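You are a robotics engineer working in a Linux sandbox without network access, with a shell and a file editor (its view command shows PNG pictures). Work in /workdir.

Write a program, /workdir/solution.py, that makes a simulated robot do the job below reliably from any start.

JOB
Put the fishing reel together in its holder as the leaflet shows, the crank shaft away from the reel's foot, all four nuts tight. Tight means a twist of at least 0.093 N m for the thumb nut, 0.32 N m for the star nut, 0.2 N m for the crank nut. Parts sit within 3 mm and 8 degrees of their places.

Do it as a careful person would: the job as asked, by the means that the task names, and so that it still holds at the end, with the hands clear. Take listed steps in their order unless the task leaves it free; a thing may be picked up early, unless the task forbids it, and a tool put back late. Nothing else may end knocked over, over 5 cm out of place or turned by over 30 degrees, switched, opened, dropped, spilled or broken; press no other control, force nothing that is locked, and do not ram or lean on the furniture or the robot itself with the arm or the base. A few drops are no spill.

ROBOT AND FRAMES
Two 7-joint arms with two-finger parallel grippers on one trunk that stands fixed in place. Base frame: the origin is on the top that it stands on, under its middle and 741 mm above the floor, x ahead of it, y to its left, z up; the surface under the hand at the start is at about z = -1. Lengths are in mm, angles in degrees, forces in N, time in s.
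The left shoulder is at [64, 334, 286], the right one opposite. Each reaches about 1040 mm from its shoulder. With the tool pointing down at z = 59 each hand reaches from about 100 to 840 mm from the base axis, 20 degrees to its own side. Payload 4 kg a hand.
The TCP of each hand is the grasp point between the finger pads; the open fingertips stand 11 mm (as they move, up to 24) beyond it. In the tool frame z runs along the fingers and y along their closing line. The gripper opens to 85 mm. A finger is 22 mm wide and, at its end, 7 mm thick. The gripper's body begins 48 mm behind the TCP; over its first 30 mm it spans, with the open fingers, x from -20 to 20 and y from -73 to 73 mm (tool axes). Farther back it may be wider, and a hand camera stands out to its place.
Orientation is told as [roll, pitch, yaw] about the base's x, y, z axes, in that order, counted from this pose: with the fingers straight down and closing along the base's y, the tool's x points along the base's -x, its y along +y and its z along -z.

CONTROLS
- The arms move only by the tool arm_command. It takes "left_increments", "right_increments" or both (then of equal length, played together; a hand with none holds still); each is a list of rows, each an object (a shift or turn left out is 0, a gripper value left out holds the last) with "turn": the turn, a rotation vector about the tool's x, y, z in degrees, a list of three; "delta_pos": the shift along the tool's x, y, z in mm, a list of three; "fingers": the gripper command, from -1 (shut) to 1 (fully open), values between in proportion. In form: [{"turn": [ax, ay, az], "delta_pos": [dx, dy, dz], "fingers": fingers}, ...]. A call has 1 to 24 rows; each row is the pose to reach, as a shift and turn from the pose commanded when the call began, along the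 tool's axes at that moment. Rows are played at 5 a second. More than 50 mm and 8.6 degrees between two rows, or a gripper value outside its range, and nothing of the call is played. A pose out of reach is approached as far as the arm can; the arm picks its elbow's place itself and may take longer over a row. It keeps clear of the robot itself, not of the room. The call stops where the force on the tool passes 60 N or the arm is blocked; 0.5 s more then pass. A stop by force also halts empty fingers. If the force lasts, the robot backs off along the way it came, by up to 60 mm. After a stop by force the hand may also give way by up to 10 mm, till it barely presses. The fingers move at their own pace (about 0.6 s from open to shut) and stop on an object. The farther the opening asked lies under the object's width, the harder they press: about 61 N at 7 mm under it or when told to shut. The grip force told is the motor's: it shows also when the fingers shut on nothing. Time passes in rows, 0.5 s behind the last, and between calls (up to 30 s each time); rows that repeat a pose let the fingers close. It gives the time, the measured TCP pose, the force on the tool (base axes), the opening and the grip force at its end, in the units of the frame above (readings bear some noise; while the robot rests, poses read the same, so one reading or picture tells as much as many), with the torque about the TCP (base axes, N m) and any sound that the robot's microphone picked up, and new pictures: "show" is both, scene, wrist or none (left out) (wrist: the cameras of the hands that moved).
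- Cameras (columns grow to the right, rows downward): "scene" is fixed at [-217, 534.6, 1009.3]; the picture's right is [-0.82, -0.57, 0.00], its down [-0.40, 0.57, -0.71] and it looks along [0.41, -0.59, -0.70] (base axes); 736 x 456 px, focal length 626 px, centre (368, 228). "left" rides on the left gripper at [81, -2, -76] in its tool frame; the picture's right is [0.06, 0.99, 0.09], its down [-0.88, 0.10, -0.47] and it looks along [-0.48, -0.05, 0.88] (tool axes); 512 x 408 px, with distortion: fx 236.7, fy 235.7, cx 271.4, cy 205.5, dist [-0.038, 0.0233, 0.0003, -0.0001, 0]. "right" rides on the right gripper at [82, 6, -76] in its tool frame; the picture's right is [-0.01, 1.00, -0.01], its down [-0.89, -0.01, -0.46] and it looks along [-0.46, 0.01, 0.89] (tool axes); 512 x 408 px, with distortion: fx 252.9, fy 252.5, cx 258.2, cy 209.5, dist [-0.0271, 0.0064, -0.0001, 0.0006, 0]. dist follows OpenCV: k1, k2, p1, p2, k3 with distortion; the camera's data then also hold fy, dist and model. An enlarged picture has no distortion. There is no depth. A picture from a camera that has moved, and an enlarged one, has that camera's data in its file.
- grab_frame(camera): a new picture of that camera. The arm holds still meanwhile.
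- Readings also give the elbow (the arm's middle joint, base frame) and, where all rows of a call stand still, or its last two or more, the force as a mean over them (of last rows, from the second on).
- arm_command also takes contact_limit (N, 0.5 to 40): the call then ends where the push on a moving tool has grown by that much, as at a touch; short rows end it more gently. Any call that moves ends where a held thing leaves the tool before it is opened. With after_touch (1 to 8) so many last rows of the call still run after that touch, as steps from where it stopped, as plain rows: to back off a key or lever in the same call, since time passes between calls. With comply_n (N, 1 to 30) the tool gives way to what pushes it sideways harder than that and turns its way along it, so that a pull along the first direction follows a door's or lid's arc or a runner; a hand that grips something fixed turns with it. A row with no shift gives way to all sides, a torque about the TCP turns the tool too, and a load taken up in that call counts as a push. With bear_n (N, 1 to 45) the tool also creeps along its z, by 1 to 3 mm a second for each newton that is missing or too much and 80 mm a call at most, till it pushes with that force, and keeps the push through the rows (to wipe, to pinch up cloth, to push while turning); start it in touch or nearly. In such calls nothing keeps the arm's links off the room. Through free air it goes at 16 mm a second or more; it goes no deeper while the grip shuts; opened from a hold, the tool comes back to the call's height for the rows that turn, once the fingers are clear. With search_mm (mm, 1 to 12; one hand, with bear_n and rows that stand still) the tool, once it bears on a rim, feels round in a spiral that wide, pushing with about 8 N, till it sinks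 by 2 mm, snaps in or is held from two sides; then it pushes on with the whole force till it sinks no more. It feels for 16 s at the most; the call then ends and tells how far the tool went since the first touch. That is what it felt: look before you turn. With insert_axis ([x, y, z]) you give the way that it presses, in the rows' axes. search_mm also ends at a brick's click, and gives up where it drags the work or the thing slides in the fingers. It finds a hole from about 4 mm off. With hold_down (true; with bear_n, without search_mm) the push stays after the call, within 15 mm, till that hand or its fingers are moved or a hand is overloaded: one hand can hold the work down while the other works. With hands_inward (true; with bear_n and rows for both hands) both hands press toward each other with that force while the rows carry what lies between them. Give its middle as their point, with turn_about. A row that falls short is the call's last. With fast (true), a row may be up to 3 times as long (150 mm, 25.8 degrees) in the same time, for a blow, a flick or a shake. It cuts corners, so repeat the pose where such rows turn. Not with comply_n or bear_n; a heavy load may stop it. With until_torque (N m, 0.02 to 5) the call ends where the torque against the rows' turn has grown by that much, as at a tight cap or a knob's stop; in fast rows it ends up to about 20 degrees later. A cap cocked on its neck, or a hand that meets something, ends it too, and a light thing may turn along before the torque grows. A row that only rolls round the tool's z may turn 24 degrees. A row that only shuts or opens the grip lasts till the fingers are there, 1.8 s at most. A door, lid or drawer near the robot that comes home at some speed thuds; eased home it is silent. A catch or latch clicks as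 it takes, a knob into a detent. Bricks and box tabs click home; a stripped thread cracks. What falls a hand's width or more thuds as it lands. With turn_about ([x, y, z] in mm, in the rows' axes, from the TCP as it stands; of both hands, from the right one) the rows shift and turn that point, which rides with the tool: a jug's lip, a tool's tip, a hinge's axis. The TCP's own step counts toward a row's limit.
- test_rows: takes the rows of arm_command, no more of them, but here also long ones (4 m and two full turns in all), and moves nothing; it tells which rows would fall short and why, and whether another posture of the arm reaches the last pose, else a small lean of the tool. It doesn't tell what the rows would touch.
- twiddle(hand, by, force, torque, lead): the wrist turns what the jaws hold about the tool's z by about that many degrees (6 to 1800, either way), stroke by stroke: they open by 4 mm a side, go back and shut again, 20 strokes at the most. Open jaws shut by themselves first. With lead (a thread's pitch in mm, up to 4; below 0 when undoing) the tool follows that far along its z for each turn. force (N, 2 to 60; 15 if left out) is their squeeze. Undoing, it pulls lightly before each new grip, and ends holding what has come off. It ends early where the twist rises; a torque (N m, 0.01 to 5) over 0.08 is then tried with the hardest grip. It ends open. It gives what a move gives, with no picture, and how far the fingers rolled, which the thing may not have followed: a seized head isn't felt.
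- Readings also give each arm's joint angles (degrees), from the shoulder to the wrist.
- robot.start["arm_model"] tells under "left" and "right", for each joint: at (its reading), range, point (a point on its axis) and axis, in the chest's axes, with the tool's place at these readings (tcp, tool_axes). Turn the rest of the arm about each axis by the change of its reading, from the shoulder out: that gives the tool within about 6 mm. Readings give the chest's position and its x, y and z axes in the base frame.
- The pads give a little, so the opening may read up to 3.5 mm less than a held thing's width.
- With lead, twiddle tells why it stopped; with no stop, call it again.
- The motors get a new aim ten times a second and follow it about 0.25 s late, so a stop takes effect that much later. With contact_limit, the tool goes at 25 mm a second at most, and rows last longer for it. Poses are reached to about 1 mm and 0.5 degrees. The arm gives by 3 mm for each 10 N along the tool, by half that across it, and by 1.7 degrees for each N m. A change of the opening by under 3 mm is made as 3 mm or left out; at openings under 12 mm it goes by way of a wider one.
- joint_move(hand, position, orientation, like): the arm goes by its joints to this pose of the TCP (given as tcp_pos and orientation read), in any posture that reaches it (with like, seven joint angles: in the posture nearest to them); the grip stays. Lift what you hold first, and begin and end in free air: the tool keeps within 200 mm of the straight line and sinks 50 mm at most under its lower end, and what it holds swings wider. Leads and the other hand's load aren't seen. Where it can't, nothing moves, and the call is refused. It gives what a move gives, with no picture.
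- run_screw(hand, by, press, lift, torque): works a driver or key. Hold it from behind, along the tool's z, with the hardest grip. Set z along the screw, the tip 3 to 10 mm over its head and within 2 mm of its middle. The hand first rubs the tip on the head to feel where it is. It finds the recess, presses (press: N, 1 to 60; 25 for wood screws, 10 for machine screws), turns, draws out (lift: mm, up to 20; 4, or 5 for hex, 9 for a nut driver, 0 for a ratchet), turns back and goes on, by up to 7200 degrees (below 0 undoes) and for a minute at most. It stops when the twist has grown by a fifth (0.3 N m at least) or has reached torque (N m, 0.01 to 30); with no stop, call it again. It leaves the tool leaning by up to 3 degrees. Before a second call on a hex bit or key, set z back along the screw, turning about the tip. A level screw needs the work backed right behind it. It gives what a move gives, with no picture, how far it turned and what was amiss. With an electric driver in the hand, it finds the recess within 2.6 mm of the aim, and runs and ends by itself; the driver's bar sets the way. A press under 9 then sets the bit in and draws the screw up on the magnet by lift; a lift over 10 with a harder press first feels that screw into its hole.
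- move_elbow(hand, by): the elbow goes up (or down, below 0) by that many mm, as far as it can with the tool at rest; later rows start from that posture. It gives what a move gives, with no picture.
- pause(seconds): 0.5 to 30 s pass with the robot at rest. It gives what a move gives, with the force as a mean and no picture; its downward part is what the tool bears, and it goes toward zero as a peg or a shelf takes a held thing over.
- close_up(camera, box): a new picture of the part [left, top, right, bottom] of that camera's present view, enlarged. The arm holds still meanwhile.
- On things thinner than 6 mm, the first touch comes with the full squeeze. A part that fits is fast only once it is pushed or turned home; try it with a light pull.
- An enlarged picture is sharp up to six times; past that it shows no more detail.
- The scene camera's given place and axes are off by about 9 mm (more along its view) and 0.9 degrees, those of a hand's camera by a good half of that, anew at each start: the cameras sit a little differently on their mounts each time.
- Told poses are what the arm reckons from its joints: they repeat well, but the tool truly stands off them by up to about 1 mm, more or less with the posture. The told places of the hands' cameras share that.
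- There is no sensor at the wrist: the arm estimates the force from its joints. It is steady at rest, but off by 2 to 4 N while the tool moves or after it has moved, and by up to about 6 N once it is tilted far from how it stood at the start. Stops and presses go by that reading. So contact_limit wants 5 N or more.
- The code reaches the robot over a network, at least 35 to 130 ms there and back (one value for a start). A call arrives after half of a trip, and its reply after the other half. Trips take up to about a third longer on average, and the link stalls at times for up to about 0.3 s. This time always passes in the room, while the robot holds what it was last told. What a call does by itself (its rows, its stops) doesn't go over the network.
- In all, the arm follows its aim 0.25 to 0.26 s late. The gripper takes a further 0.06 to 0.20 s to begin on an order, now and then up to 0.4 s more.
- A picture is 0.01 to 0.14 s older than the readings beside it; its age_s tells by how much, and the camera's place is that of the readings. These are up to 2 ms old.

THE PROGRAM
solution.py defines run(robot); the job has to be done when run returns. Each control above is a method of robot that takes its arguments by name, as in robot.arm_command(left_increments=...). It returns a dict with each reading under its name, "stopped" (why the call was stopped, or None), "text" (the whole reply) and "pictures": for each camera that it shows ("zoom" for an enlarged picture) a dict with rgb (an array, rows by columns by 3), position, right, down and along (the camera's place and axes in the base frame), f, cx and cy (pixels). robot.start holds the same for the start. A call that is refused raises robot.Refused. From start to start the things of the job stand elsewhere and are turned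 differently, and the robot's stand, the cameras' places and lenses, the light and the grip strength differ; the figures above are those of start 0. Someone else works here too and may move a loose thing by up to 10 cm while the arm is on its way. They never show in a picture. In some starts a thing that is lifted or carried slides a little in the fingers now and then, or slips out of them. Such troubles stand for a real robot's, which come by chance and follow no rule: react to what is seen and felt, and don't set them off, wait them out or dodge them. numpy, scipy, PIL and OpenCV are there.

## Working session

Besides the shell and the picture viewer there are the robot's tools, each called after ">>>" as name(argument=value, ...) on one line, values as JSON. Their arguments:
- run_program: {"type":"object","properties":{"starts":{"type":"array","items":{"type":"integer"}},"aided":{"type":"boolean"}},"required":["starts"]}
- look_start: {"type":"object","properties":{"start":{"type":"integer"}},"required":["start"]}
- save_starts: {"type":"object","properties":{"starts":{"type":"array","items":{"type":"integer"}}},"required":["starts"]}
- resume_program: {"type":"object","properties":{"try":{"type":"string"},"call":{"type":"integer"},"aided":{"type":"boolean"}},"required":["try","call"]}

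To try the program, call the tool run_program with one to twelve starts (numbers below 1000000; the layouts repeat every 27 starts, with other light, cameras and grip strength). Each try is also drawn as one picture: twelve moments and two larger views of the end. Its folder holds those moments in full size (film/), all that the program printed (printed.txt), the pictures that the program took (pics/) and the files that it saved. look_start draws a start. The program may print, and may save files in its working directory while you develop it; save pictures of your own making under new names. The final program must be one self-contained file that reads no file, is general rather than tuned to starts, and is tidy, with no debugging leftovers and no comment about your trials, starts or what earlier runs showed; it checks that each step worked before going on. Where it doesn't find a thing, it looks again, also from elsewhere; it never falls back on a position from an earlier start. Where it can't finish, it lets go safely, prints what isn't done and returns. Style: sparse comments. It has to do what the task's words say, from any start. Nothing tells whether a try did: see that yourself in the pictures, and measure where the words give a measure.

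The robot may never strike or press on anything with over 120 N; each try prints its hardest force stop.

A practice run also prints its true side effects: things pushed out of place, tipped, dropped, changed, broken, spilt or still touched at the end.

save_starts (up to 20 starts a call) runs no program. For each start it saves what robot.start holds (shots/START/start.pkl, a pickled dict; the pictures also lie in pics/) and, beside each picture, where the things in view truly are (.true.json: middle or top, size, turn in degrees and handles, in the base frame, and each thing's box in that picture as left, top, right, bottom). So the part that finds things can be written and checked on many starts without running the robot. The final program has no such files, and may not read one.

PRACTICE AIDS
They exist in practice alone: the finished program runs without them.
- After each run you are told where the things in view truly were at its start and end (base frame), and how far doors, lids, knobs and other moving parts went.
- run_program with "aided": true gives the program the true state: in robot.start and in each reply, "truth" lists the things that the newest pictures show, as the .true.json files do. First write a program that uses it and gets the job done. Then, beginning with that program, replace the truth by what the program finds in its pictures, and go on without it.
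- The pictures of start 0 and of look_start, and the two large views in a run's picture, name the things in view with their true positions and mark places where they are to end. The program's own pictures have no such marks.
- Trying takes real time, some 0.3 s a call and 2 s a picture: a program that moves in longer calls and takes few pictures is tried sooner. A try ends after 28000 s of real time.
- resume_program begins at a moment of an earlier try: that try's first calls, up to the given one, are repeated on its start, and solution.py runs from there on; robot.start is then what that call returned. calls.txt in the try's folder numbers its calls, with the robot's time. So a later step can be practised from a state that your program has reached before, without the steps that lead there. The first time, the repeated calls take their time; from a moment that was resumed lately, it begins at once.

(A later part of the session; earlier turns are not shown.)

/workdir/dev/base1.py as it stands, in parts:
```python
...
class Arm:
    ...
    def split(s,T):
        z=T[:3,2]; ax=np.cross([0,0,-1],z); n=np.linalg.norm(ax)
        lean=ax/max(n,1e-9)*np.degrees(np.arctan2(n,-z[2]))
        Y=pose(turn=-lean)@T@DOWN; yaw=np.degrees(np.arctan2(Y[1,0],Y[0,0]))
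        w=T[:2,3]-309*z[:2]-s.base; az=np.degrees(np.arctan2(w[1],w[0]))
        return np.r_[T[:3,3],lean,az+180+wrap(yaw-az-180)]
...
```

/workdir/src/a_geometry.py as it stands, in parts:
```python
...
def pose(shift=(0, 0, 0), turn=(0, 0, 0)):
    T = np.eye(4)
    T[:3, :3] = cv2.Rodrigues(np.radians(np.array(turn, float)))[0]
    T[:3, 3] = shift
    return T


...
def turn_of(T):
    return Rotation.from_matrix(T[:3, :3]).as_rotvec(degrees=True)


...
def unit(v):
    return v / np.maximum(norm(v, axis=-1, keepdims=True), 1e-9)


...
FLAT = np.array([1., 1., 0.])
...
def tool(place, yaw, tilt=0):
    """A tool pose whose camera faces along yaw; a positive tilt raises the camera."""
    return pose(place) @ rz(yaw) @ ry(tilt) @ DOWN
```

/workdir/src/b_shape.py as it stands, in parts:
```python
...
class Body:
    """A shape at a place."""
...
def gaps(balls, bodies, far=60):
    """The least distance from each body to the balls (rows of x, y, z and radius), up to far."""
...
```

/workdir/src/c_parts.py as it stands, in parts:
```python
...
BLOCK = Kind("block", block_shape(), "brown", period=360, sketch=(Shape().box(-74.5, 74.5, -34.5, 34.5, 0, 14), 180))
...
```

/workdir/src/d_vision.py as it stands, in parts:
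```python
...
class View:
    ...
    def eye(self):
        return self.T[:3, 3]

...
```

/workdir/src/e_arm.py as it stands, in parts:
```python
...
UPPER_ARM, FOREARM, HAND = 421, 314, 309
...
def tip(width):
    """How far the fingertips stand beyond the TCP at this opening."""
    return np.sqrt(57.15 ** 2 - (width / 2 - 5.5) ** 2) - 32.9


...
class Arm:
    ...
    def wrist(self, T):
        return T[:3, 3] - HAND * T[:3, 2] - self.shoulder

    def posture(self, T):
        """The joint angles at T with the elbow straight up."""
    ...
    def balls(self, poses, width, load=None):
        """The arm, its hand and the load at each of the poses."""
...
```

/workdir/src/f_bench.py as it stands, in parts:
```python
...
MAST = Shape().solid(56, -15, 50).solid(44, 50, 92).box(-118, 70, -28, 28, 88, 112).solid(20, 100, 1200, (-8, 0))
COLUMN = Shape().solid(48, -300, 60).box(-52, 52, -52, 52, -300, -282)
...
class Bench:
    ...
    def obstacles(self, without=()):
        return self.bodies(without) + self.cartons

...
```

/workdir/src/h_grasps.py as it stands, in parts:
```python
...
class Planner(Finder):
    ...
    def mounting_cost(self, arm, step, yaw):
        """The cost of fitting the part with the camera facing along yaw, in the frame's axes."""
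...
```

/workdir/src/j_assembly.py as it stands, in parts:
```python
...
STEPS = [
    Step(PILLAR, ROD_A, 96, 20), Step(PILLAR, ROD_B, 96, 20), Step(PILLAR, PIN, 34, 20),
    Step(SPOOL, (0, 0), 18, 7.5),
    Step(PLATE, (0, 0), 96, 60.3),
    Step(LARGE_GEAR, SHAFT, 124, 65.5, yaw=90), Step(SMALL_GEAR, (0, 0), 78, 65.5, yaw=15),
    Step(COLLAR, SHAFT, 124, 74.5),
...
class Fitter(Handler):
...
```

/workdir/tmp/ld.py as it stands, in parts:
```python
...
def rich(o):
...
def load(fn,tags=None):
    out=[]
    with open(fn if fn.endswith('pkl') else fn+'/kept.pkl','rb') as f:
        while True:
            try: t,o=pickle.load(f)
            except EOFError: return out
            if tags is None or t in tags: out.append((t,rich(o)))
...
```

```bash
cd /workdir; cut -c1-230 runs/019_start17/log.txt | head -230
```

```text
[5 2]   frame? left [335.28 -67.79  12.  ] 0.66 0.47
[6 2]   frame? left [ 266.61 -301.64   12.  ] 0.12 0.12
[7 2]   frame? left [889.13  38.54  12.  ] 0.14 0.15
[10 4]   frame? right [ 269.28 -346.11   12.  ] 0.25 0.28
[11 4]   frame? right [353.33 -65.56  12.  ] 0.72 0.62
[12 4]   frame? right [ 627.63 -211.21   12.  ] 0.22 0.19
[18 25]   frame? left [353.96 -55.22  12.  ] 0.6 0.51
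[19 25]   frame? left [ 266.49 -310.15   12.  ] 0.27 0.26
[20 25]   frame? left [ 630.1  -237.37   12.  ] 0.12 0.12
[24 30]   frame? right [ 269.23 -343.74   12.  ] 0.24 0.27
[25 30]   frame? right [354.27 -61.71  12.  ] 0.71 0.58
[26 30]   frame? right [ 624.93 -206.72   12.  ] 0.16 0.18
[27 30]   leaflet 0.26 [ 691.81 -100.33   -4.     -0.     -0.    -94.87]
[61 67]   calibrated left [-2.89  0.01  0.11 -0.13  0.06  0.26 -3.38  4.39 13.   -0.54  0.2  -0.3 ] 0.63
[64 75]     > stopped in row 18 (left hand): TOUCH
[66 79]     > stopped in row 12 (left hand): TOUCH
[66 79]   touch left 2.72 0.0 [-0.7  1.2  1.8]
[102 124]   calibrated right [-0.35 -0.58 -0.02 -0.03 -0.07 -0.16  0.69  1.51 -5.13  0.46  0.03  0.02] 0.67
[105 132]     > stopped in row 18 (right hand): TOUCH
[107 137]     > stopped in row 12 (right hand): TOUCH
[107 137]   touch right 0.51 0.0 [ 0.8 -2.3 -1.9]
[108 138]   stand right [ 40.   360.   369.31   0.     0.    -0.   -50.  ] 152 ['spool', 'block', 'crank', 'bridge plate', 'gear cover', 'star nut', 'large gear', 'drag collar', 'crank nut', 'thumb nut', 'small gear', 'pillar', 'b
[120 142]     suspect spool 0 0.59982735 0.66 [ 155.93 -102.35   33.57]
[121 142]     suspect block 0 0.62050176 0.68 [466.86 145.39  14.77]
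[125 142]     suspect crank 0 0.29031488 0.55 [ 235.3  -224.68   15.07]
[126 142]     suspect bridge plate 0 0.2433714 0.48 [134.93 182.68  31.23]
[127 142]     suspect gear cover 0 0.6858896 0.62 [ 267.27 -347.24   13.13]
[128 142]     suspect star nut 0 0.5532806 0.58 [457.32   3.21   5.58]
[129 142]     suspect large gear 0 0.5532348 0.51 [ 405.06 -249.44    4.32]
[130 142]     suspect drag collar 0 0.5951574 0.59 [ 447.32 -325.54    9.4 ]
[131 142]     suspect crank nut 0 0.46374154 0.4 [529.16 185.44   7.56]
[135 142]     suspect thumb nut 0 0.6371112 0.62 [ 163.41 -202.86    6.08]
[136 142]     suspect thumb nut 0 0.5685163 0.64 [189.3   63.03   5.99]
[138 142]     suspect small gear 0 0.4184432 0.45 [ 459.21 -403.01    5.38]
[139 142]     suspect pillar 0 0.57614696 0.67 [440.18 243.7   19.41]
[140 142]     suspect pillar 0 0.532768 0.56 [466.82 -84.14  19.36]
[141 142]     suspect pillar 0 0.46895158 0.61 [498.21 -74.08  19.32]
[141 142]   stand right [ 40.   500.   369.31   0.     0.    -0.   -50.  ] 151 ['crank nut']
[153 156]     suspect crank nut 0 0.45922357 0.37 [529.15 185.15   7.58]
[153 156]   stand left [-20.   220.   369.31   0.     0.    -0.   -50.  ] 112 ['crank nut']
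[170 173]     suspect crank nut 0 0.47129753 0.52 [530.93 185.49   7.41]
[170 173] surveyed [351.75 -64.88  15.31  -0.11  -0.13 -91.77] ('spool', 0.66, [156.0, -102.0, 34.0]) ('block', 0.68, [467.0, 145.0, 15.0]) ('crank', 0.55, [235.0, -225.0, 15.0]) ('bridge plate', 0.48, [135.0, 183.0, 31.0]) ('gear
[170 173] STEP 0 pillar
[170 173]  plan left [498.21 -74.08  19.32] spin 195 tilt 0 open 26 cost 3.65 
[175 184]   hover 0.61 [ 1.24  0.51  0.3   0.14 -0.05 -0.  ]
[177 186]   over 0.67 [ 0.43  0.26  0.7   0.13 -0.35 -0.13] z 1.01
[182 192]   gripped 11.5 0.63 [ 0.45 -0.85  0.14 -0.71  0.38 -0.04] bias [-0.15  0.04  0.18 -0.08  0.11  0.  ] at [ 0.78 -0.21 14.62]
[186 198]   in hand 11.5 0.76 [-0.92  0.01  0.83  0.64 -0.97  0.  ]
[186 198]   SLID
[187 198]   reel [ 1.82  0.52  0.04 -0.01 -0.01  0.16] 0.64
[189 199]   in hand 11.5 0.73 [-0.03  0.01  0.02  0.04  0.03  0.  ]
[190 199]   reel [-0.25 -0.23 -0.03 -0.01 -0.01  0.02] 0.65
[191 201]   aimed [-0.14 -0.15 78.94  0.1   0.02 -0.  ]
[194 210]     > stopped in row 9 (left hand): TOUCH
[194 210]   down True 0.24 [ 0.38 -0.36  0.24  0.1   0.02 -0.  ] [-1.   0.5  0.8] 
[195 210]   in hand 11.5 0.68 [-0.18  0.04  0.21  0.09 -0.02  0.01]
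[199 215]   reel [-0.23 -0.05  0.09 -0.01 -0.    0.28] 0.64
[200 215]   seen 0.72 [ 0.63 -0.07  0.04 -0.05  0.01 -0.04]
[200 215] STEP 1 pillar
[200 215]  plan left [466.82 -84.14  19.36] spin 180 tilt 0 open 26 cost 3.37 
[203 219]   hover 0.64 [ 0.76  0.27  0.1  -0.06 -0.    0.  ]
[205 221]   over 0.66 [ 0.05  0.29  0.19 -0.05 -0.01  0.  ] z 0.35
[210 227]   gripped 11.9 0.64 [ 0.35  0.1   0.11  0.16 -0.27 -0.02] bias [-0.06  0.01  0.07  0.01 -0.    0.  ] at [ 0.5  -0.13 14.05]
[214 233]   in hand 11.9 0.71 [-0.04 -0.04  0.13  0.1   0.34  0.  ]
[215 233]   reel [-0.24  0.11 -0.19 -0.    0.01 -0.14] 0.67
[217 234]   in hand 11.9 0.73 [-0.11 -0.02  0.2   0.04  0.24  0.  ]
[218 234]   reel [ 0.13 -0.36 -0.23 -0.01  0.    0.02] 0.67
[219 235]   aimed [-0.18 -0.76 78.92 -0.01  0.05 -0.15]
[222 245]   down False 0.72 [ 0.23  0.2   0.72  0.09  0.05 -0.15] [-2.9  5.6  8.6] 
[223 245]   in hand 11.9 0.68 [-0.02 -0.04  0.12 -0.02  0.36  0.  ]
[227 250]   reel [-0.44 -0.22  0.16 -0.    0.01  0.49] 0.64
[228 250]   seen 0.74 [ 0.62 -0.07  0.28 -0.03 -0.06 -0.04]
[228 250] STEP 2 pillar
[228 250]  plan left [440.18 243.7   19.41] spin 105 tilt 0 open 26 cost 3.21 
[231 255]   hover 0.69 [ 0.95  0.67  0.04 -0.13 -0.02 -0.01]
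[233 257]   over 0.71 [ 0.15 -0.08  0.53  0.    0.05 -0.03] z 0.67
[238 263]   gripped 11.9 0.67 [-0.27 -0.64  0.03 -0.02 -0.06  0.  ] bias [-0.18  0.03  0.21  0.03  0.09  0.  ] at [ 0.18 -0.21 14.56]
[242 271]   in hand 11.9 0.73 [-0.22  0.04  0.21 -0.05 -0.12 -0.  ]
[243 271]   reel [ 0.07  0.   -0.02 -0.    0.   -0.02] 0.65
[245 274]   in hand 11.9 0.74 [-0.22  0.03  0.21 -0.06 -0.14 -0.  ]
[246 274]   reel [ 0.38  0.51 -0.22  0.02  0.01  0.06] 0.64
[247 275]   aimed [ 0.13 -0.44 17.03 -0.07 -0.13  0.06]
[250 281]     > stopped in row 9 (left hand): TOUCH
[250 281]   down True 0.73 [ 0.62 -0.35  0.73 -0.07 -0.13  0.06] [-1.1  1.6  1.7] 
[251 281]   in hand 11.9 0.73 [-0.19  0.02  0.18  0.03 -0.11  0.  ]
[255 286]   reel [-0.29 -0.29 -0.17  0.    0.01 -0.09] 0.63
[256 286]   seen 0.54 [ 0.16  0.03  0.42 -0.12 -0.03 -0.11]
[256 286] STEP 3 spool
[256 286]  plan left [ 155.93 -102.35   33.57] spin 105 tilt 0 open 20 cost 2.04 
[259 290]   hover 0.69 [ 1.2  -0.04  0.28 -0.27 -0.24  0.61]
[261 292]   over 0.64 [ 0.05  0.11  0.25  0.03  0.08 -0.09] z -0.2
[266 297]   gripped 6.1 0.64 [-0.62 -0.61  0.08  0.16 -0.22  0.  ] bias [-0.12 -0.    0.19 -0.01  0.06  0.  ] at [-0.48 -0.23 16.58]
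[270 303]   in hand 6.1 0.64 [-0.12  0.09  0.03 -0.01 -0.16 -0.  ]
[271 303]   reel [-0.25 -0.39  0.04 -0.01  0.01  0.08] 0.6
[273 307]   in hand 6.1 0.65 [-0.06  0.13 -0.08 -0.1  -0.26 -0.  ]
[274 307]   reel [ 0.29  0.57  0.25 -0.    0.    0.11] 0.63
[275 308]   aimed [-0.29  0.29 13.39 -0.01  0.17 -0.09]
[276 312]     > stopped in row 18 (left hand): TOUCH
[276 312]   down True 0.99 [ 0.1   0.03  0.99 -0.01  0.17 -0.09] [ 1.   3.  -1.7] 
[277 312]   in hand 6.1 0.65 [-0.06  0.07 -0.12 -0.17 -0.24 -0.  ]
[281 317]   reel [-0.44 -0.34  0.13 -0.    0.   -0.1 ] 0.43
[282 317]   seen 0.7 [ 0.16 -0.17  0.37 -0.24  0.15 -0.25]
[282 317] STEP 4 bridge plate
[282 317]  plan right [134.93 182.68  31.23] spin 0 tilt 0 open 22 cost 2.19 
[285 329]   tight route right 3.17 [-44.94 235.77 410.36  -0.     0.04   0.     0.02] [ 81.95 541.36 153.78  -0.15  -0.09   0.   -87.04]
[289 339]   hover 0.79 [-3.34  2.53  0.17 -0.09  0.23 -1.75]
[291 342]   over 0.74 [ 0.06 -0.01  0.09 -0.03  0.13  0.05] z 0.68
[296 348]   gripped 7.6 0.76 [ 0.26  0.55  0.11  0.2   0.02 -0.04] bias [-0.03 -0.01  0.12 -0.03  0.   -0.  ] at [ 0.46  0.32 11.25]
[300 355]   in hand 7.6 0.57 [-0.02 -0.23  0.17 -0.17  0.19 -0.  ]
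[300 355]   SLID
[301 355]   reel [-0.31 -0.09  0.01  0.   -0.   -0.33] 0.75
[303 357]   in hand 7.6 0.58 [ 0.1  -0.18  0.01 -0.09  0.17  0.07]
[303 357]   SLID
[304 357]   reel [ 0.1  -0.01 -0.01 -0.   -0.   -0.05] 0.73
[305 359]   aimed [-0.32 -0.31 38.84 -0.11 -0.17  0.32]
[308 366]     > stopped in row 8 (right hand): TOUCH
[308 366]   down True 0.58 [ 0.05  0.51  0.58 -0.01  0.03  0.02] [ 0.  -1.5 -2.3] 
[309 366]   in hand 7.6 0.61 [ 0.17 -0.12 -0.1  -0.02  0.14  0.03]
[313 370]   reel [-0.02  0.04  0.07  0.   -0.01  0.12] 0.42
[314 370]   seen 0.61 [ 0.26  0.41  0.46 -0.05 -0.01  0.15]
[314 370] STEP 5 large gear
[314 370]  plan right [ 405.06 -249.44    4.32] spin 195 tilt 0 open 47 cost 4.37 relay
[319 381]   hover 0.72 [ 0.24  0.3   0.59 -0.01 -0.04  0.03]
[321 383]   over 0.73 [-0.38  0.07 -0.9  -0.08  0.4   0.03] z 0.19
[326 388]   gripped 32.8 0.7 [ 0.36  0.32 -0.19  0.11  0.17  0.08] bias [ 0.19  0.01 -0.24 -0.    0.16  0.  ] at [-0.17  0.32 19.51]
[330 394]   in hand 32.8 0.66 [-0.03 -0.01  0.05  0.06 -0.02  0.01]
[332 398]     > stopped in row 11 (right hand): TOUCH
[332 398]   set down [ 0.29  0.45  0.19  0.16 -0.06  0.22] [ 511.3  -104.24   -0.7 ]
[334 401]  plan right [ 511.3  -104.24    3.8 ] spin 210 tilt 0 open 47 cost 3.32 relay
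[337 407]   hover 0.66 [ 0.18  0.33  1.13 -0.07 -0.04  0.26]
[339 409]   over 0.7 [-0.37 -0.19 -1.14 -0.1   0.43 -0.02] z -0.03
[344 414]   gripped 32.0 0.66 [ 0.45 -0.03 -0.19  0.07  0.16  0.13] bias [ 0.23  0.01 -0.3  -0.    0.2   0.  ] at [ 0.47  0.33 19.63]
[348 419]   in hand 32.0 0.68 [-0.02  0.    0.01  0.01 -0.01  0.03]
[350 424]     > stopped in row 12 (right hand): TOUCH
[350 424]   set down [ 0.17  0.54  0.18 -0.06  0.15  0.21] [ 511.3  -104.24   -0.7 ]
[352 427]  plan right [ 511.3  -104.24    3.8 ] spin 240 tilt 0 open 47 cost 3.32 relay
[355 433]   hover 0.67 [ 0.8   0.56  0.95 -0.08 -0.04  0.16]
[357 435]   over 0.68 [ 0.16  0.16  0.63  0.14 -0.21  0.  ] z 1.57
[362 440]   gripped 32.0 0.62 [0.36 0.7  0.52 0.07 0.01 0.58] bias [-0.4  -0.03  0.52  0.08 -0.31  0.01] at [ 0.    0.36 20.14]
[366 446]   in hand 32.0 0.69 [-0.02  0.02  0.04 -0.04 -0.05  0.01]
[368 451]     > stopped in row 11 (right hand): TOUCH
[368 451]   set down [-0.74  0.46  1.07  0.22 -0.13 -0.01] [ 511.3  -104.24   -0.7 ]
[370 454]  plan right [ 511.3  -104.24    3.8 ] spin 300 tilt 0 open 47 cost 3.32 relay
[373 461]   hover 0.66 [-0.94  0.45  1.16 -0.07 -0.02 -0.06]
[375 463]   over 0.7 [-0.08 -0.28 -0.48 -0.01  0.17 -0.02] z 0.66
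[380 468]   gripped 32.0 0.64 [0.61 0.07 0.17 0.15 0.12 0.2 ] bias [-0.03 -0.    0.05  0.01 -0.02  0.  ] at [ 0.98  0.34 20.09]
[384 472]   in hand 32.0 0.63 [-0.02 -0.02  0.03  0.03 -0.02  0.01]
[386 476]     > stopped in row 11 (right hand): TOUCH
[386 476]   set down [-0.04  0.75  0.7  -0.12  0.1   0.22] [ 511.3  -104.24   -0.7 ]
[388 480]  plan right [ 511.3  -104.24    3.8 ] spin 300 tilt 0 open 47 cost 3.32 relay
[391 485]   hover 0.68 [ 0.2  -0.07  1.04 -0.09 -0.03  0.27]
[393 487]   over 0.69 [ 0.13 -0.05  0.3   0.09 -0.07 -0.02] z 1.33
[398 492]   gripped 32.0 0.62 [0.41 0.48 0.43 0.15 0.1  0.35] bias [-0.27 -0.02  0.36  0.04 -0.21  0.01] at [ 0.3   0.34 20.29]
[402 498]   in hand 32.0 0.7 [-0.08  0.03  0.08 -0.02 -0.07  0.03]
[404 503]     > stopped in row 10 (right hand): TOUCH
[404 503]   set down [ 0.12 -0.21  1.01 -0.09 -0.05  0.  ] [ 511.3  -104.24   -0.7 ]
[406 506]  plan right [ 511.3  -104.24    3.8 ] spin 0 tilt 0 open 47 cost 3.32 relay
[409 513]   hover 0.66 [-0.35  0.77  1.04 -0.06 -0.05 -0.07]
[411 515]   over 0.72 [-0.17 -0.   -0.39 -0.01  0.18 -0.01] z 0.64
[416 520]   gripped 32.0 0.65 [-0.65  0.08 -0.04  0.15  0.18  0.07] bias [-0.06 -0.    0.07  0.01 -0.03  0.  ] at [-0.12  0.34 19.71]
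[420 524]   in hand 32.0 0.63 [-0.07 -0.01  0.1   0.03 -0.04  0.03]
[422 529]     > stopped in row 10 (right hand): TOUCH
[422 529]   set down [-0.53 -0.39  0.7  -0.15  0.02 -0.14] [ 511.3  -104.24   -0.7 ]
[424 532]  plan right [ 511.3  -104.24    3.8 ] spin 0 tilt 0 open 47 cost 3.32 relay
[427 537]   hover 0.67 [-0.81  0.74  0.99 -0.08 -0.04  0.28]
[429 540]   over 0.7 [-0.03 -0.3  -0.35  0.05  0.16 -0.05] z 0.62
[434 544]   gripped 32.0 0.63 [0.09 0.09 0.04 0.14 0.05 0.2 ] bias [-0.01  0.    0.02  0.   -0.01  0.  ] at [ 0.66  0.34 19.5 ]
[438 550]   in hand 32.0 0.71 [-0.05  0.01  0.06 -0.05 -0.07  0.01]
[440 555]     > stopped in row 11 (right hand): TOUCH
[440 555]   set down [-0.65 -0.54  0.6  -0.17 -0.07  0.13] [ 511.3  -104.24   -0.7 ]
[442 558]  plan right [ 511.3  -104.24    3.8 ] spin 60 tilt 0 open 47 cost 3.32 relay
[445 565]   hover 0.66 [-0.29  0.25  1.12 -0.08 -0.03  0.07]
[447 567]   over 0.71 [-0.18 -0.09 -0.52  0.    0.19 -0.01] z 0.59
[452 572]   gripped 32.0 0.65 [0.66 0.36 0.15 0.11 0.13 0.08] bias [-0.01 -0.    0.01  0.01  0.01  0.  ] at [ 0.73  0.34 19.85]
[456 578]   in hand 32.0 0.7 [-0.05  0.02  0.05 -0.01 -0.04  0.01]
[458 582]     > stopped in row 10 (right hand): TOUCH
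[458 582]   set down [ 0.34 -0.53  0.75  0.2  -0.15 -0.22] [ 511.3  -104.24   -0.7 ]
[460 586]   TROUBLE the large gear could not be picked up
[460 586] STEP 5 large gear
[460 586]  plan right [ 511.3  -104.24    3.8 ] spin 120 tilt 0 open 47 cost 3.32 relay
[463 592]   hover 0.67 [ 0.64  0.61  0.97 -0.06 -0.04 -0.2 ]
[465 594]   over 0.71 [-0.18 -0.07 -0.51 -0.07  0.24  0.02] z 0.44
[470 599]   gripped 32.0 0.65 [1.12 0.54 0.13 0.13 0.07 0.14] bias [ 0.08  0.01 -0.1  -0.    0.07  0.  ] at [ 0.63  0.32 19.67]
[474 605]   in hand 32.0 0.72 [-0.03  0.02  0.02  0.01 -0.04  0.02]
[476 609]     > stopped in row 11 (right hand): TOUCH
[476 609]   set down [ 0.76 -0.29  0.43  0.03 -0.11  0.17] [ 511.3  -104.24   -0.7 ]
[478 612]  plan right [ 511.3  -104.24    3.8 ] spin 180 tilt 0 open 47 cost 3.32 relay
[481 619]   hover 0.67 [ 0.65  0.52  1.03 -0.08 -0.04  0.15]
[483 621]   over 0.7 [-0.06 -0.22 -0.45 -0.06  0.27 -0.03] z 0.57
[488 626]   gripped 32.0 0.64 [0.34 0.85 0.03 0.12 0.19 0.64] bias [ 0.04  0.   -0.06  0.    0.05  0.  ] at [ 0.81  0.33 19.65]
[492 632]   in hand 32.0 0.7 [-0.05  0.02  0.04 -0.03 -0.06  0.  ]
[494 636]     > stopped in row 10 (right hand): TOUCH
[494 636]   set down [ 0.23  0.8   0.66  0.02 -0.22 -0.31] [ 511.3  -104.24   -0.7 ]
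[496 639]  plan right [ 511.3  -104.24    3.8 ] spin 240 tilt 0 open 47 cost 3.32 relay
[499 646]   hover 0.67 [-0.34 -0.29  1.07 -0.07 -0.02 -0.26]
[501 648]   over 0.7 [-0.3  -0.06 -0.81 -0.09  0.32  0.01] z 0.25
[506 652]   gripped 32.0 0.64 [ 0.38  0.29 -0.06  0.11  0.21  0.17] bias [ 0.12  0.01 -0.16 -0.01  0.11  0.  ] at [ 0.56  0.33 19.78]
[510 657]   in hand 32.0 0.64 [-0.06 -0.01  0.06  0.05 -0.01  0.03]
[512 662]     > stopped in row 11 (right hand): TOUCH
[512 662]   set down [ 0.19  0.52  0.72  0.12  0.07 -0.02] [ 511.3  -104.24   -0.7 ]
[514 665]  plan right [ 511.3  -104.24    3.8 ] spin 240 tilt 0 open 47 cost 3.32 relay
[517 670]   hover 0.68 [ 0.14  0.43  1.21 -0.1  -0.03 -0.01]
[519 672]   over 0.71 [-0.08 -0.19 -0.41 -0.05  0.21 -0.01] z 0.78
[524 677]   gripped 32.0 0.64 [0.39 0.23 0.12 0.18 0.2  0.18] bias [-0.02 -0.    0.02  0.01  0.    0.  ] at [ 0.73  0.34 19.53]
[528 682]   in hand 32.0 0.65 [-0.07 -0.01  0.08  0.   -0.06  0.01]
[530 686]     > stopped in row 10 (right hand): TOUCH
[530 686]   set down [ 0.14  0.87  0.77  0.13  0.09 -0.19] [ 511.3  -104.24   -0.7 ]
[532 689]  plan right [ 511.3  -104.24    3.8 ] spin 240 tilt 0 open 47 cost 3.32 relay
[535 694]   hover 0.67 [ 0.36  0.37  0.87 -0.04 -0.05 -0.22]
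[537 697]   over 0.71 [-0.09 -0.04 -0.27 -0.06  0.21  0.01] z 0.59
[542 702]   gripped 32.0 0.64 [0.32 0.49 0.05 0.16 0.18 0.23] bias [ 0.02  0.   -0.03  0.01  0.03  0.  ] at [ 0.85  0.34 19.55]
[546 706]   in hand 32.0 0.67 [-0.01  0.   -0.01 -0.04 -0.06  0.02]
[548 711]     > stopped in row 11 (right hand): TOUCH
[548 711]   set down [0.16 0.85 0.55 0.07 0.13 0.15] [ 511.3  -104.24   -0.7 ]
[550 714]  plan right [ 511.3  -104.24    3.8 ] spin 270 tilt 0 open 47 cost 3.32 relay
[553 720]   hover 0.66 [ 0.53  0.41  1.18 -0.06 -0.03  0.15]
[555 722]   over 0.71 [-0.35 -0.13 -0.97 -0.11  0.34  0.01] z 0.19
[560 727]   gripped 32.0 0.66 [ 0.1  -0.19 -0.28  0.09  0.07  0.11] bias [ 0.24  0.02 -0.31 -0.02  0.19  0.  ] at [ 0.35  0.32 20.01]
[564 733]   in hand 32.0 0.72 [-0.03  0.02  0.03 -0.02 -0.03  0.02]
[566 738]     > stopped in row 11 (right hand): TOUCH
[566 738]   set down [-0.   -0.5   0.29 -0.08  0.09 -0.06] [ 511.3  -104.24   -0.7 ]
[568 741]  plan right [ 511.3  -104.24    3.8 ] spin 330 tilt 0 open 47 cost 3.32 relay
[571 747]   hover 0.67 [-0.07 -0.01  1.19 -0.07 -0.03 -0.1 ]
[573 749]   over 0.69 [-0.52 -0.15 -1.45 -0.24  0.55  0.03] z -0.27
[578 754]   gripped 32.0 0.68 [ 0.77  0.3  -0.28  0.21  0.28  0.19] bias [ 0.36  0.02 -0.46 -0.01  0.31  0.01] at [ 0.2   0.3  19.19]
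[582 760]   in hand 32.0 0.72 [-0.05  0.03  0.05 -0.02 -0.04  0.01]
[584 765]     > stopped in row 11 (right hand): TOUCH
[584 765]   set down [-0.84 -0.49  0.22  0.13  0.01  0.14] [ 511.3  -104.24   -0.7 ]
[586 768]  plan right [ 511.3  -104.24    3.8 ] spin 30 tilt 0 open 47 cost 3.32 relay
[589 775]   hover 0.67 [ 0.11  0.61  1.01 -0.09 -0.02  0.1 ]
```

```bash
cd /workdir; ls runs/019_start17 runs/019_start17/snaps | head -60; du -sh runs/019_*; df -h /workdir | tail -1; grep -v "^\[[0-9 ]*\]     suspect" runs/019_start3/log.txt | cut -c1-200 | head -130
```

```text
runs/019_start17:
calls.txt
film
film.png
log.txt
pics
printed.txt
snaps
solution.py
state_170.pkl
state_200.pkl
state_228.pkl
state_256.pkl
state_282.pkl
state_314.pkl
state_460.pkl
state_604.pkl
state_748.pkl

runs/019_start17/snaps:
0175_hoverpillar.jpg
0177_overpillar.jpg
0182_grippillar.jpg
0186_slidpillar.jpg
0200_seenpillar.jpg
0203_hoverpillar.jpg
0205_overpillar.jpg
0210_grippillar.jpg
0228_seenpillar.jpg
0231_hoverpillar.jpg
0233_overpillar.jpg
0238_grippillar.jpg
0256_seenpillar.jpg
0259_hoverspool.jpg
0261_overspool.jpg
0266_gripspool.jpg
0282_seenspool.jpg
0289_hoverbridge_plate.jpg
0291_overbridge_plate.jpg
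0296_gripbridge_plate.jpg
0300_slidbridge_plate.jpg
0303_slidbridge_plate.jpg
0314_seenbridge_plate.jpg
0319_hoverlarge_gear.jpg
0321_overlarge_gear.jpg
0326_griplarge_gear.jpg
0337_hoverlarge_gear.jpg
0339_overlarge_gear.jpg
0344_griplarge_gear.jpg
0355_hoverlarge_gear.jpg
0357_overlarge_gear.jpg
0362_griplarge_gear.jpg
0373_hoverlarge_gear.jpg
0375_overlarge_gear.jpg
0380_griplarge_gear.jpg
0391_hoverlarge_gear.jpg
0393_overlarge_gear.jpg
0398_griplarge_gear.jpg
0409_hoverlarge_gear.jpg
0411_overlarge_gear.jpg
86M	runs/019_start17
94M	runs/019_start3
/dev/vda        252G  3.8G   78G   5% /
[5 2]   frame? left [832.79 -37.65  12.  ] 0.06 0.08
[8 4]   frame? right [358.29 -49.72  12.  ] 0.76 0.54
[9 4]   frame? right [ 370.31 -347.91   12.  ] 0.24 0.26
[10 4]   frame? right [ 657.   -204.53   12.  ] 0.2 0.18
[16 25]   frame? left [369.05 -35.73  12.  ] 0.64 0.55
[17 25]   frame? left [ 374.86 -300.39   12.  ] 0.24 0.26
[21 30]   frame? right [ 386.17 -352.64   12.  ] 0.25 0.27
[22 30]   frame? right [378.2  -46.83  12.  ] 0.7 0.55
[23 30]   frame? right [ 678.88 -189.71   12.  ] 0.22 0.17
[24 30]   leaflet 0.18 [706.5  -69.96  -4.     0.     0.   -88.79]
[60 71]   calibrated left [ 5.85  8.86 -0.01 -0.05 -0.01  0.   -2.22  1.42 -3.74 -0.2  -0.23 -0.18] 0.63
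[63 79]     > stopped in row 19 (left hand): TOUCH
[65 84]     > stopped in row 12 (left hand): TOUCH
[65 84]   touch left -0.51 0.0 [0.2 0.2 1.9]
[102 130]   calibrated right [ 1.26 -0.28  0.05 -0.05 -0.    0.    8.54  3.48 12.68  0.2   0.09  0.04] 0.71
[105 138]     > stopped in row 19 (right hand): TOUCH
[107 142]     > stopped in row 11 (right hand): TOUCH
[107 142]   touch right 0.12 0.0 [-0.1  0.3  1.6]
[108 144]   stand right [ 40.   500.   365.65   0.     0.    -0.   -50.  ] 133 ['spool', 'block', 'crank', 'bridge plate', 'gear cover', 'star nut', 'large gear', 'drag collar', 'crank nut', 'thumb nu
[141 148]   stand right [ 40.   360.   365.65   0.     0.    -0.     0.  ] 134 ['thumb nut', 'small gear']
[157 163]   stand right [  0.   360.   365.65  -0.    -0.     0.   100.  ] 114 ['thumb nut']
[169 169] surveyed [367.68 -44.34  11.65  -0.07  -0.08 -88.79] ('spool', 0.64, [207.0, 126.0, 30.0]) ('block', 0.69, [438.0, 204.0, 10.0]) ('crank', 0.59, [527.0, -253.0, 11.0]) ('bridge plate', 0.73,
[169 169] STEP 0 pillar
[169 169]  plan right [ 514.51 -125.42   15.55] spin 195 tilt 0 open 26 cost 3.46 
[175 181]   hover 0.65 [-0.76  0.35 -0.25  0.04 -0.06  0.02]
[177 184]   over 0.69 [ 0.17 -0.01  0.28  0.   -0.02 -0.  ] z -0.07
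[182 190]   gripped 11.5 0.74 [-0.43 -0.19 -0.23  0.11  0.02  0.  ] bias [ 0.21  0.01 -0.22  0.01 -0.13 -0.  ] at [-0.28 -0.07 13.7 ]
[186 195]   in hand 11.5 0.73 [-0.    0.01  0.01 -0.07 -0.03 -0.  ]
[187 195]   reel [ 0.7  -0.08  0.18 -0.    0.01 -0.14] 0.72
[189 197]   in hand 11.5 0.7 [-0.03  0.    0.03 -0.1  -0.04 -0.  ]
[190 197]   reel [-0.11  0.2   0.06 -0.01 -0.    0.07] 0.71
[191 198]   aimed [-0.27 -0.22 78.98 -0.03 -0.05 -0.13]
[194 208]     > stopped in row 9 (right hand): TOUCH
[194 208]   down True -0.22 [ 0.66 -0.02 -0.22 -0.03 -0.05 -0.13] [1.1 0.  1.4] 
[195 208]   in hand 11.5 0.7 [-0.17 -0.    0.16 -0.18 -0.1  -0.01]
[199 214]   reel [ 0.27  0.33 -0.08  0.01  0.01 -0.4 ] 0.69
[200 214]   seen 0.49 [0.02 0.54 0.08 0.02 0.04 0.01]
[200 214] STEP 1 pillar
[200 214]  plan right [570.49 -33.12  15.71] spin 135 tilt 0 open 26 cost 4.0 
[203 219]   hover 0.7 [-0.3   0.26 -0.08  0.   -0.06  0.  ]
[205 221]   over 0.7 [-0.02 -0.11  0.08 -0.05 -0.04 -0.  ] z 0.06
[210 227]   gripped 11.5 0.65 [-0.48 -0.46 -0.16 -0.14  0.07 -0.01] bias [ 0.07  0.   -0.07 -0.   -0.04  0.  ] at [-0.2  -0.12 14.03]
[214 233]   in hand 11.5 0.64 [ 0.09  0.03 -0.09  0.09 -0.06  0.  ]
[215 233]   reel [-0.2  -0.13 -0.01  0.01  0.01 -0.06] 0.69
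[217 235]   in hand 11.5 0.65 [ 0.08  0.02 -0.09  0.14 -0.12  0.  ]
[218 235]   reel [ 0.09 -0.11 -0.14  0.    0.    0.01] 0.7
[219 236]   aimed [ 0.43 -0.3  79.14 -0.02 -0.05 -0.08]
[222 246]   down False 0.14 [ 0.46 -0.43  0.14 -0.16 -0.19 -0.08] [-2.6  0.8  7.8] 
[223 246]   in hand 11.5 0.63 [-0.27  0.02  0.3   0.12 -0.01  0.  ]
[227 252]   reel [-0.06  0.3   0.02  0.01  0.01  0.54] 0.68
[228 252]   seen 0.6 [-0.17  0.23  0.49  0.06  0.05  0.02]
[228 252] STEP 2 pillar
[228 252]  plan left [431.56 291.67  15.7 ] spin 135 tilt 0 open 26 cost 3.95 
[230 258]   tight route left 9.11 [-119.86  234.55  410.6    -0.12   -0.08    0.     -0.1 ] [ -5.89 372.66 126.49  -0.01  -0.13   0.   -39.11]
[235 269]   hover 0.65 [-0.03  0.02 -0.11  0.02  0.04  0.01]
[237 272]   over 0.71 [ 0.08  0.03 -0.03 -0.07  0.02 -0.02] z -0.09
[242 278]   gripped 11.5 0.67 [-0.02  0.01 -0.04  0.36  0.05  0.01] bias [ 0.07 -0.   -0.07  0.01 -0.03  0.  ] at [-0.33  0.33 14.7 ]
[246 285]   in hand 11.5 0.75 [-0.05  0.01  0.04 -0.1  -0.05 -0.  ]
[247 285]   reel [-0.71 -0.75 -0.29  0.   -0.01 -0.16] 0.67
[249 289]   in hand 11.5 0.73 [-0.09  0.01  0.08 -0.13 -0.04 -0.  ]
[250 289]   reel [ 0.15  0.29 -0.16  0.01 -0.   -0.03] 0.65
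[251 290]   aimed [-0.22 -0.72 17.75  0.06  0.25  0.13]
[254 296]     > stopped in row 9 (left hand): TOUCH
[254 296]   down True 0.35 [ 0.28 -0.19  0.35 -0.37 -0.03 -0.37] [-1.3 -2.1  1.5] 
[255 296]   in hand 11.5 0.72 [-0.09  0.    0.11 -0.11  0.02 -0.  ]
[259 302]   reel [-0.01 -0.04 -0.02  0.   -0.01  0.04] 0.63
[260 302]   seen 0.53 [ 0.3  -0.11  0.42 -0.04  0.01 -0.01]
[260 302] STEP 3 spool
[260 302]  plan right [206.93 126.36  29.6 ] spin 255 tilt 0 open 20 cost 2.46 
[268 322]   hover 0.64 [ 0.78  0.23  0.26 -0.13 -0.2   0.01]
[270 324]   over 0.63 [ 0.11 -0.06  0.74 -0.15 -0.03  0.03] z -0.06
[275 330]   gripped 6.0 0.63 [-0.03 -0.38 -0.04 -0.33 -0.13 -0.  ] bias [ 0.02 -0.   -0.03 -0.   -0.01 -0.  ] at [-0.16 -0.12 16.07]
[279 336]   in hand 6.0 0.67 [-0.04  0.01  0.01  0.25 -0.04  0.01]
[280 336]   reel [0.93 0.31 0.17 0.   0.   0.2 ] 0.69
[282 340]   in hand 6.0 0.67 [-0.04  0.   -0.    0.25 -0.08  0.01]
[283 340]   reel [-0.05  0.13  0.12  0.    0.01 -0.01] 0.72
[284 342]   aimed [-0.07 -0.19 13.92 -0.08  0.12  0.19]
[285 346]     > stopped in row 17 (right hand): TOUCH
[285 346]   down True 0.52 [-0.07 -0.17  0.52 -0.08  0.12  0.19] [0.3 0.8 1.3] 
[286 346]   in hand 6.0 0.66 [-0.02 -0.01 -0.06  0.29 -0.13  0.01]
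[290 351]   reel [ 0.16  0.03  0.3  -0.01 -0.   -0.03] 0.49
[291 351]   seen 0.67 [-0.07  0.22  0.18 -0.04 -0.11 -0.01]
[291 351] STEP 4 bridge plate
[291 351]  plan left [116.87 -34.08  27.11] spin 165 tilt 0 open 22 cost 2.68 
[299 372]   hover 0.78 [-0.46  1.41  0.54  0.11  0.11 -0.01]
[301 374]   over 0.76 [ 0.01 -0.07  0.18 -0.01  0.01  0.04] z 0.67
[306 380]   gripped 7.2 0.77 [ 0.05  0.09 -0.    0.08 -0.01 -0.02] bias [ 0.02 -0.   -0.01 -0.   -0.01 -0.02] at [-0.68  0.19 10.84]
[307 382]   tight route left 15.26 [-80.46 392.14  78.37  -0.28   0.18   0.    81.53] [-52.52 469.76 182.16  -0.37  -0.21   0.   -51.3 ]
[307 382]   TROUBLE no free way for the left arm
[308 384]   tight route left 8.78 [-80.46 392.14  78.37  -0.28   0.18   0.    81.53] [-71.58 436.93  80.97   0.34  -0.1    0.    86.52]
[311 387]   in hand 7.2 0.74 [-0.04  0.    0.05  0.03  0.02  0.02]
[313 392]     > stopped in row 10 (left hand): TOUCH
[313 392]   set down [-0.29 -0.85  0.52 -0.01  0.05  0.07] [187.41 -63.93  -4.37]
[315 395] STEP 4 bridge plate
[315 395]  plan left [187.41 -63.93  27.13] spin 165 tilt 0 open 22 cost 1.81 
[318 397]   hover 0.78 [-0.1  -0.8   0.63  0.04  0.13 -0.02]
[320 400]   over 0.75 [ 0.09 -0.01  0.09 -0.03  0.09 -0.  ] z 0.7
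[325 406]   gripped 7.2 0.76 [-0.05  0.35  0.02  0.02 -0.06 -0.01] bias [-0.03  0.02  0.05  0.03  0.01  0.03] at [ 0.1   0.18 10.51]
[329 414]   in hand 7.2 0.71 [-0.1   0.01  0.22 -0.19 -0.15  0.28]
[330 414]   reel [-1.13 -0.13 -0.12  0.   -0.   -0.42] 0.62
[332 415]   in hand 7.2 0.73 [-0.08  0.02  0.19 -0.2  -0.14  0.23]
[333 415]   reel [-0.14  0.11 -0.09  0.   -0.    0.38] 0.61
[334 417]   aimed [ 0.46 -0.33 38.6   0.02 -0.17 -0.21]
[337 424]     > stopped in row 8 (left hand): TOUCH
[337 424]   down True 0.17 [-0.01 -0.44  0.17  0.19  0.09  0.38] [-0.2 -0.3  1.1] 
[338 424]   in hand 7.2 0.76 [-0.06 -0.02  0.18 -0.2  -0.16  0.16]
[342 428]   reel [ 0.02  0.02 -0.28  0.    0.    0.07] 0.37
[343 428]   seen 0.73 [ 0.   -0.55  0.39  0.05  0.18  0.07]
[343 428] STEP 5 large gear
[343 428]  plan left [369.79 283.72   0.58] spin 150 tilt -12 open 47 cost 4.6 relay
[349 442]   hover 0.72 [ 0.33  0.05  0.64 -0.05  0.03 -0.04]
[351 444]   over 0.7 [-0.51  0.51 -1.08  0.13  0.3   0.01] z 0.0
[356 449]   gripped 32.0 0.69 [-0.06  0.65 -0.24  0.    0.08 -0.32] bias [ 0.17  0.   -0.22 -0.01  0.1   0.  ] at [ 6.84  0.31 20.1 ]
[360 457]   in hand 32.0 0.68 [-0.15 -0.01  0.18  0.01 -0.06 -0.04]
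[362 462]     > stopped in row 11 (left hand): TOUCH
[362 462]   set down [ 0.17 -0.46  0.47  0.09  0.17  0.06] [187.41 -63.93  -4.37]
[364 465]  plan left [187.41 -63.93   0.13] spin 105 tilt 0 open 47 cost 4.12 relay
[367 471]   hover 0.75 [ 0.19 -0.71  1.07  0.03  0.    0.33]
[369 473]   over 0.73 [-0.05  0.16 -0.4   0.07  0.03  0.01] z 0.66
[374 478]   gripped 32.8 0.75 [-0.14  0.82 -0.    0.2   0.01  0.31] bias [-0.02  0.    0.02  0.01 -0.01  0.  ] at [-0.31  0.33 19.59]
[378 485]   in hand 32.8 0.6 [-0.33 -0.02  0.4  -0.01  0.02  0.  ]
[380 489]     > stopped in row 9 (left hand): TOUCH
[380 489]   set down [ 0.55  0.06  0.48  0.   -0.   -0.07] [187.41 -63.93  -4.37]
[382 493]  plan left [187.41 -63.93   0.13] spin 195 tilt 0 open 47 cost 4.12 relay
[387 502]   hover 0.74 [ 0.38 -1.54  1.12  0.02  0.02 -0.03]
[389 504]   over 0.74 [-0.07  0.27 -0.66  0.13  0.04 -0.02] z 0.45
[394 509]   gripped 32.8 0.74 [-0.83  0.09 -0.29 -0.46 -0.05  0.07] bias [ 0.07  0.   -0.08 -0.02  0.04 -0.  ] at [-0.66  0.28 20.02]
[398 517]   in hand 32.8 0.73 [-0.21 -0.04  0.22  0.01 -0.12  0.03]
[400 521]     > stopped in row 10 (left hand): TOUCH
[400 521]   set down [-0.08 -0.4   0.65 -0.05 -0.11 -0.01] [187.41 -63.93  -4.37]
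```

```bash
cd /workdir; cat > tmp/off.py <<'E'
from ld import *
import builtins,time
builtins.log=lambda *a: print(*[round(float(v), 2) if isinstance(v, float) else v for v in a]); builtins.six=lambda T: np.r_[T[:3,3],turn_of(T)]
builtins.note_reply=builtins.snap=builtins.keep=lambda *a,**k: None
from j_assembly import *
def offline(fn):
    s=rich(pickle.load(open(fn,'rb')))
    b=Fitter.__new__(Fitter); b.arms=[]
    for name,d in zip(('left','right'),s['arms']):
        a=Arm.__new__(Arm); vars(a).update(d); a.name=name; a.side=1 if name=='left' else -1; a.aim=a.T; a.load=a.load_seen=None; a.width=85
        a.lens['rgb']=np.zeros((408,512,3),'u1'); a.joints=a.posture(a.T)
        w=a.wrist(a.T); l=np.radians(a.joints[1]); a.elbow=a.shoulder+UPPER_ARM*(np.sin(l)*unit(w*FLAT)+np.cos(l)*Z)
        b.arms.append(a)
    for k in 'frame table holder leaflet reel loose cartons'.split(): setattr(b,k,s[k])
    for t,q in zip(b.loose,s['scores']): t.score=q
    b.trunk=[Body(MAST,np.eye(4))]+[Body(COLUMN,pose(a.shoulder)) for a in b.arms]
    b.cruise=80; b.failed=[]; b.stands=[]; b.overviews=[]
    b.todo=STEPS[len(STEPS)-s['left']:]; b.wanted=[BLOCK]+[t.kind for t in b.todo]
    return b
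E
cat > tmp/t1.py <<'E'
from off import *
b=offline('/workdir/runs/019_start17/state_314.pkl'); step=b.todo[0]; arm=b.arms[1]; kind=step.kind
for yaw in range(0,360,30):
    T = b.frame @ tool(np.add((*step.at, step.seat + kind.floor + tip(kind.width)), (*kind.axle, 0)), yaw)
    bodies=b.obstacles(); g=gaps(arm.balls([T],step.opening),bodies,30)
    print(yaw,b.mounting_cost(arm,step,yaw),[(getattr(getattr(x,'kind',0),'name','?'),round(d,1)) for x,d in zip(bodies,g) if d<10])
print(b.reel[-1].T)
E
cd tmp; python3 t1.py
```

```text
0 inf [('pillar', np.float64(8.3)), ('spool', np.float64(-4.6)), ('bridge plate', np.float64(2.2))]
30 inf [('pillar', np.float64(8.3)), ('spool', np.float64(-2.1)), ('bridge plate', np.float64(2.2))]
60 10.614781882754366 [('reel frame', np.float64(7.1)), ('spool', np.float64(9.9)), ('bridge plate', np.float64(2.2))]
90 9.788271410605406 [('spool', np.float64(10.0)), ('bridge plate', np.float64(2.2))]
120 inf [('reel frame', np.float64(7.1)), ('spool', np.float64(9.5)), ('bridge plate', np.float64(2.2))]
150 inf [('pillar', np.float64(8.3)), ('spool', np.float64(-2.7)), ('bridge plate', np.float64(2.2))]
180 inf [('pillar', np.float64(8.3)), ('spool', np.float64(-4.6)), ('bridge plate', np.float64(2.2))]
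210 inf [('pillar', np.float64(8.3)), ('spool', np.float64(-2.1)), ('bridge plate', np.float64(2.2))]
240 10.357737639612683 [('reel frame', np.float64(7.1)), ('spool', np.float64(9.9)), ('bridge plate', np.float64(2.2))]
270 8.77858995234093 [('spool', np.float64(10.0)), ('bridge plate', np.float64(2.2))]
300 10.172215270601512 [('reel frame', np.float64(7.1)), ('spool', np.float64(9.5)), ('bridge plate', np.float64(2.2))]
330 inf [('pillar', np.float64(8.3)), ('spool', np.float64(-2.7)), ('bridge plate', np.float64(2.2))]
[[ 1.   -0.   -0.    0.26]
 [ 0.    1.    0.    0.41]
 [ 0.   -0.    1.   60.76]
 [ 0.    0.    0.    1.  ]]
```

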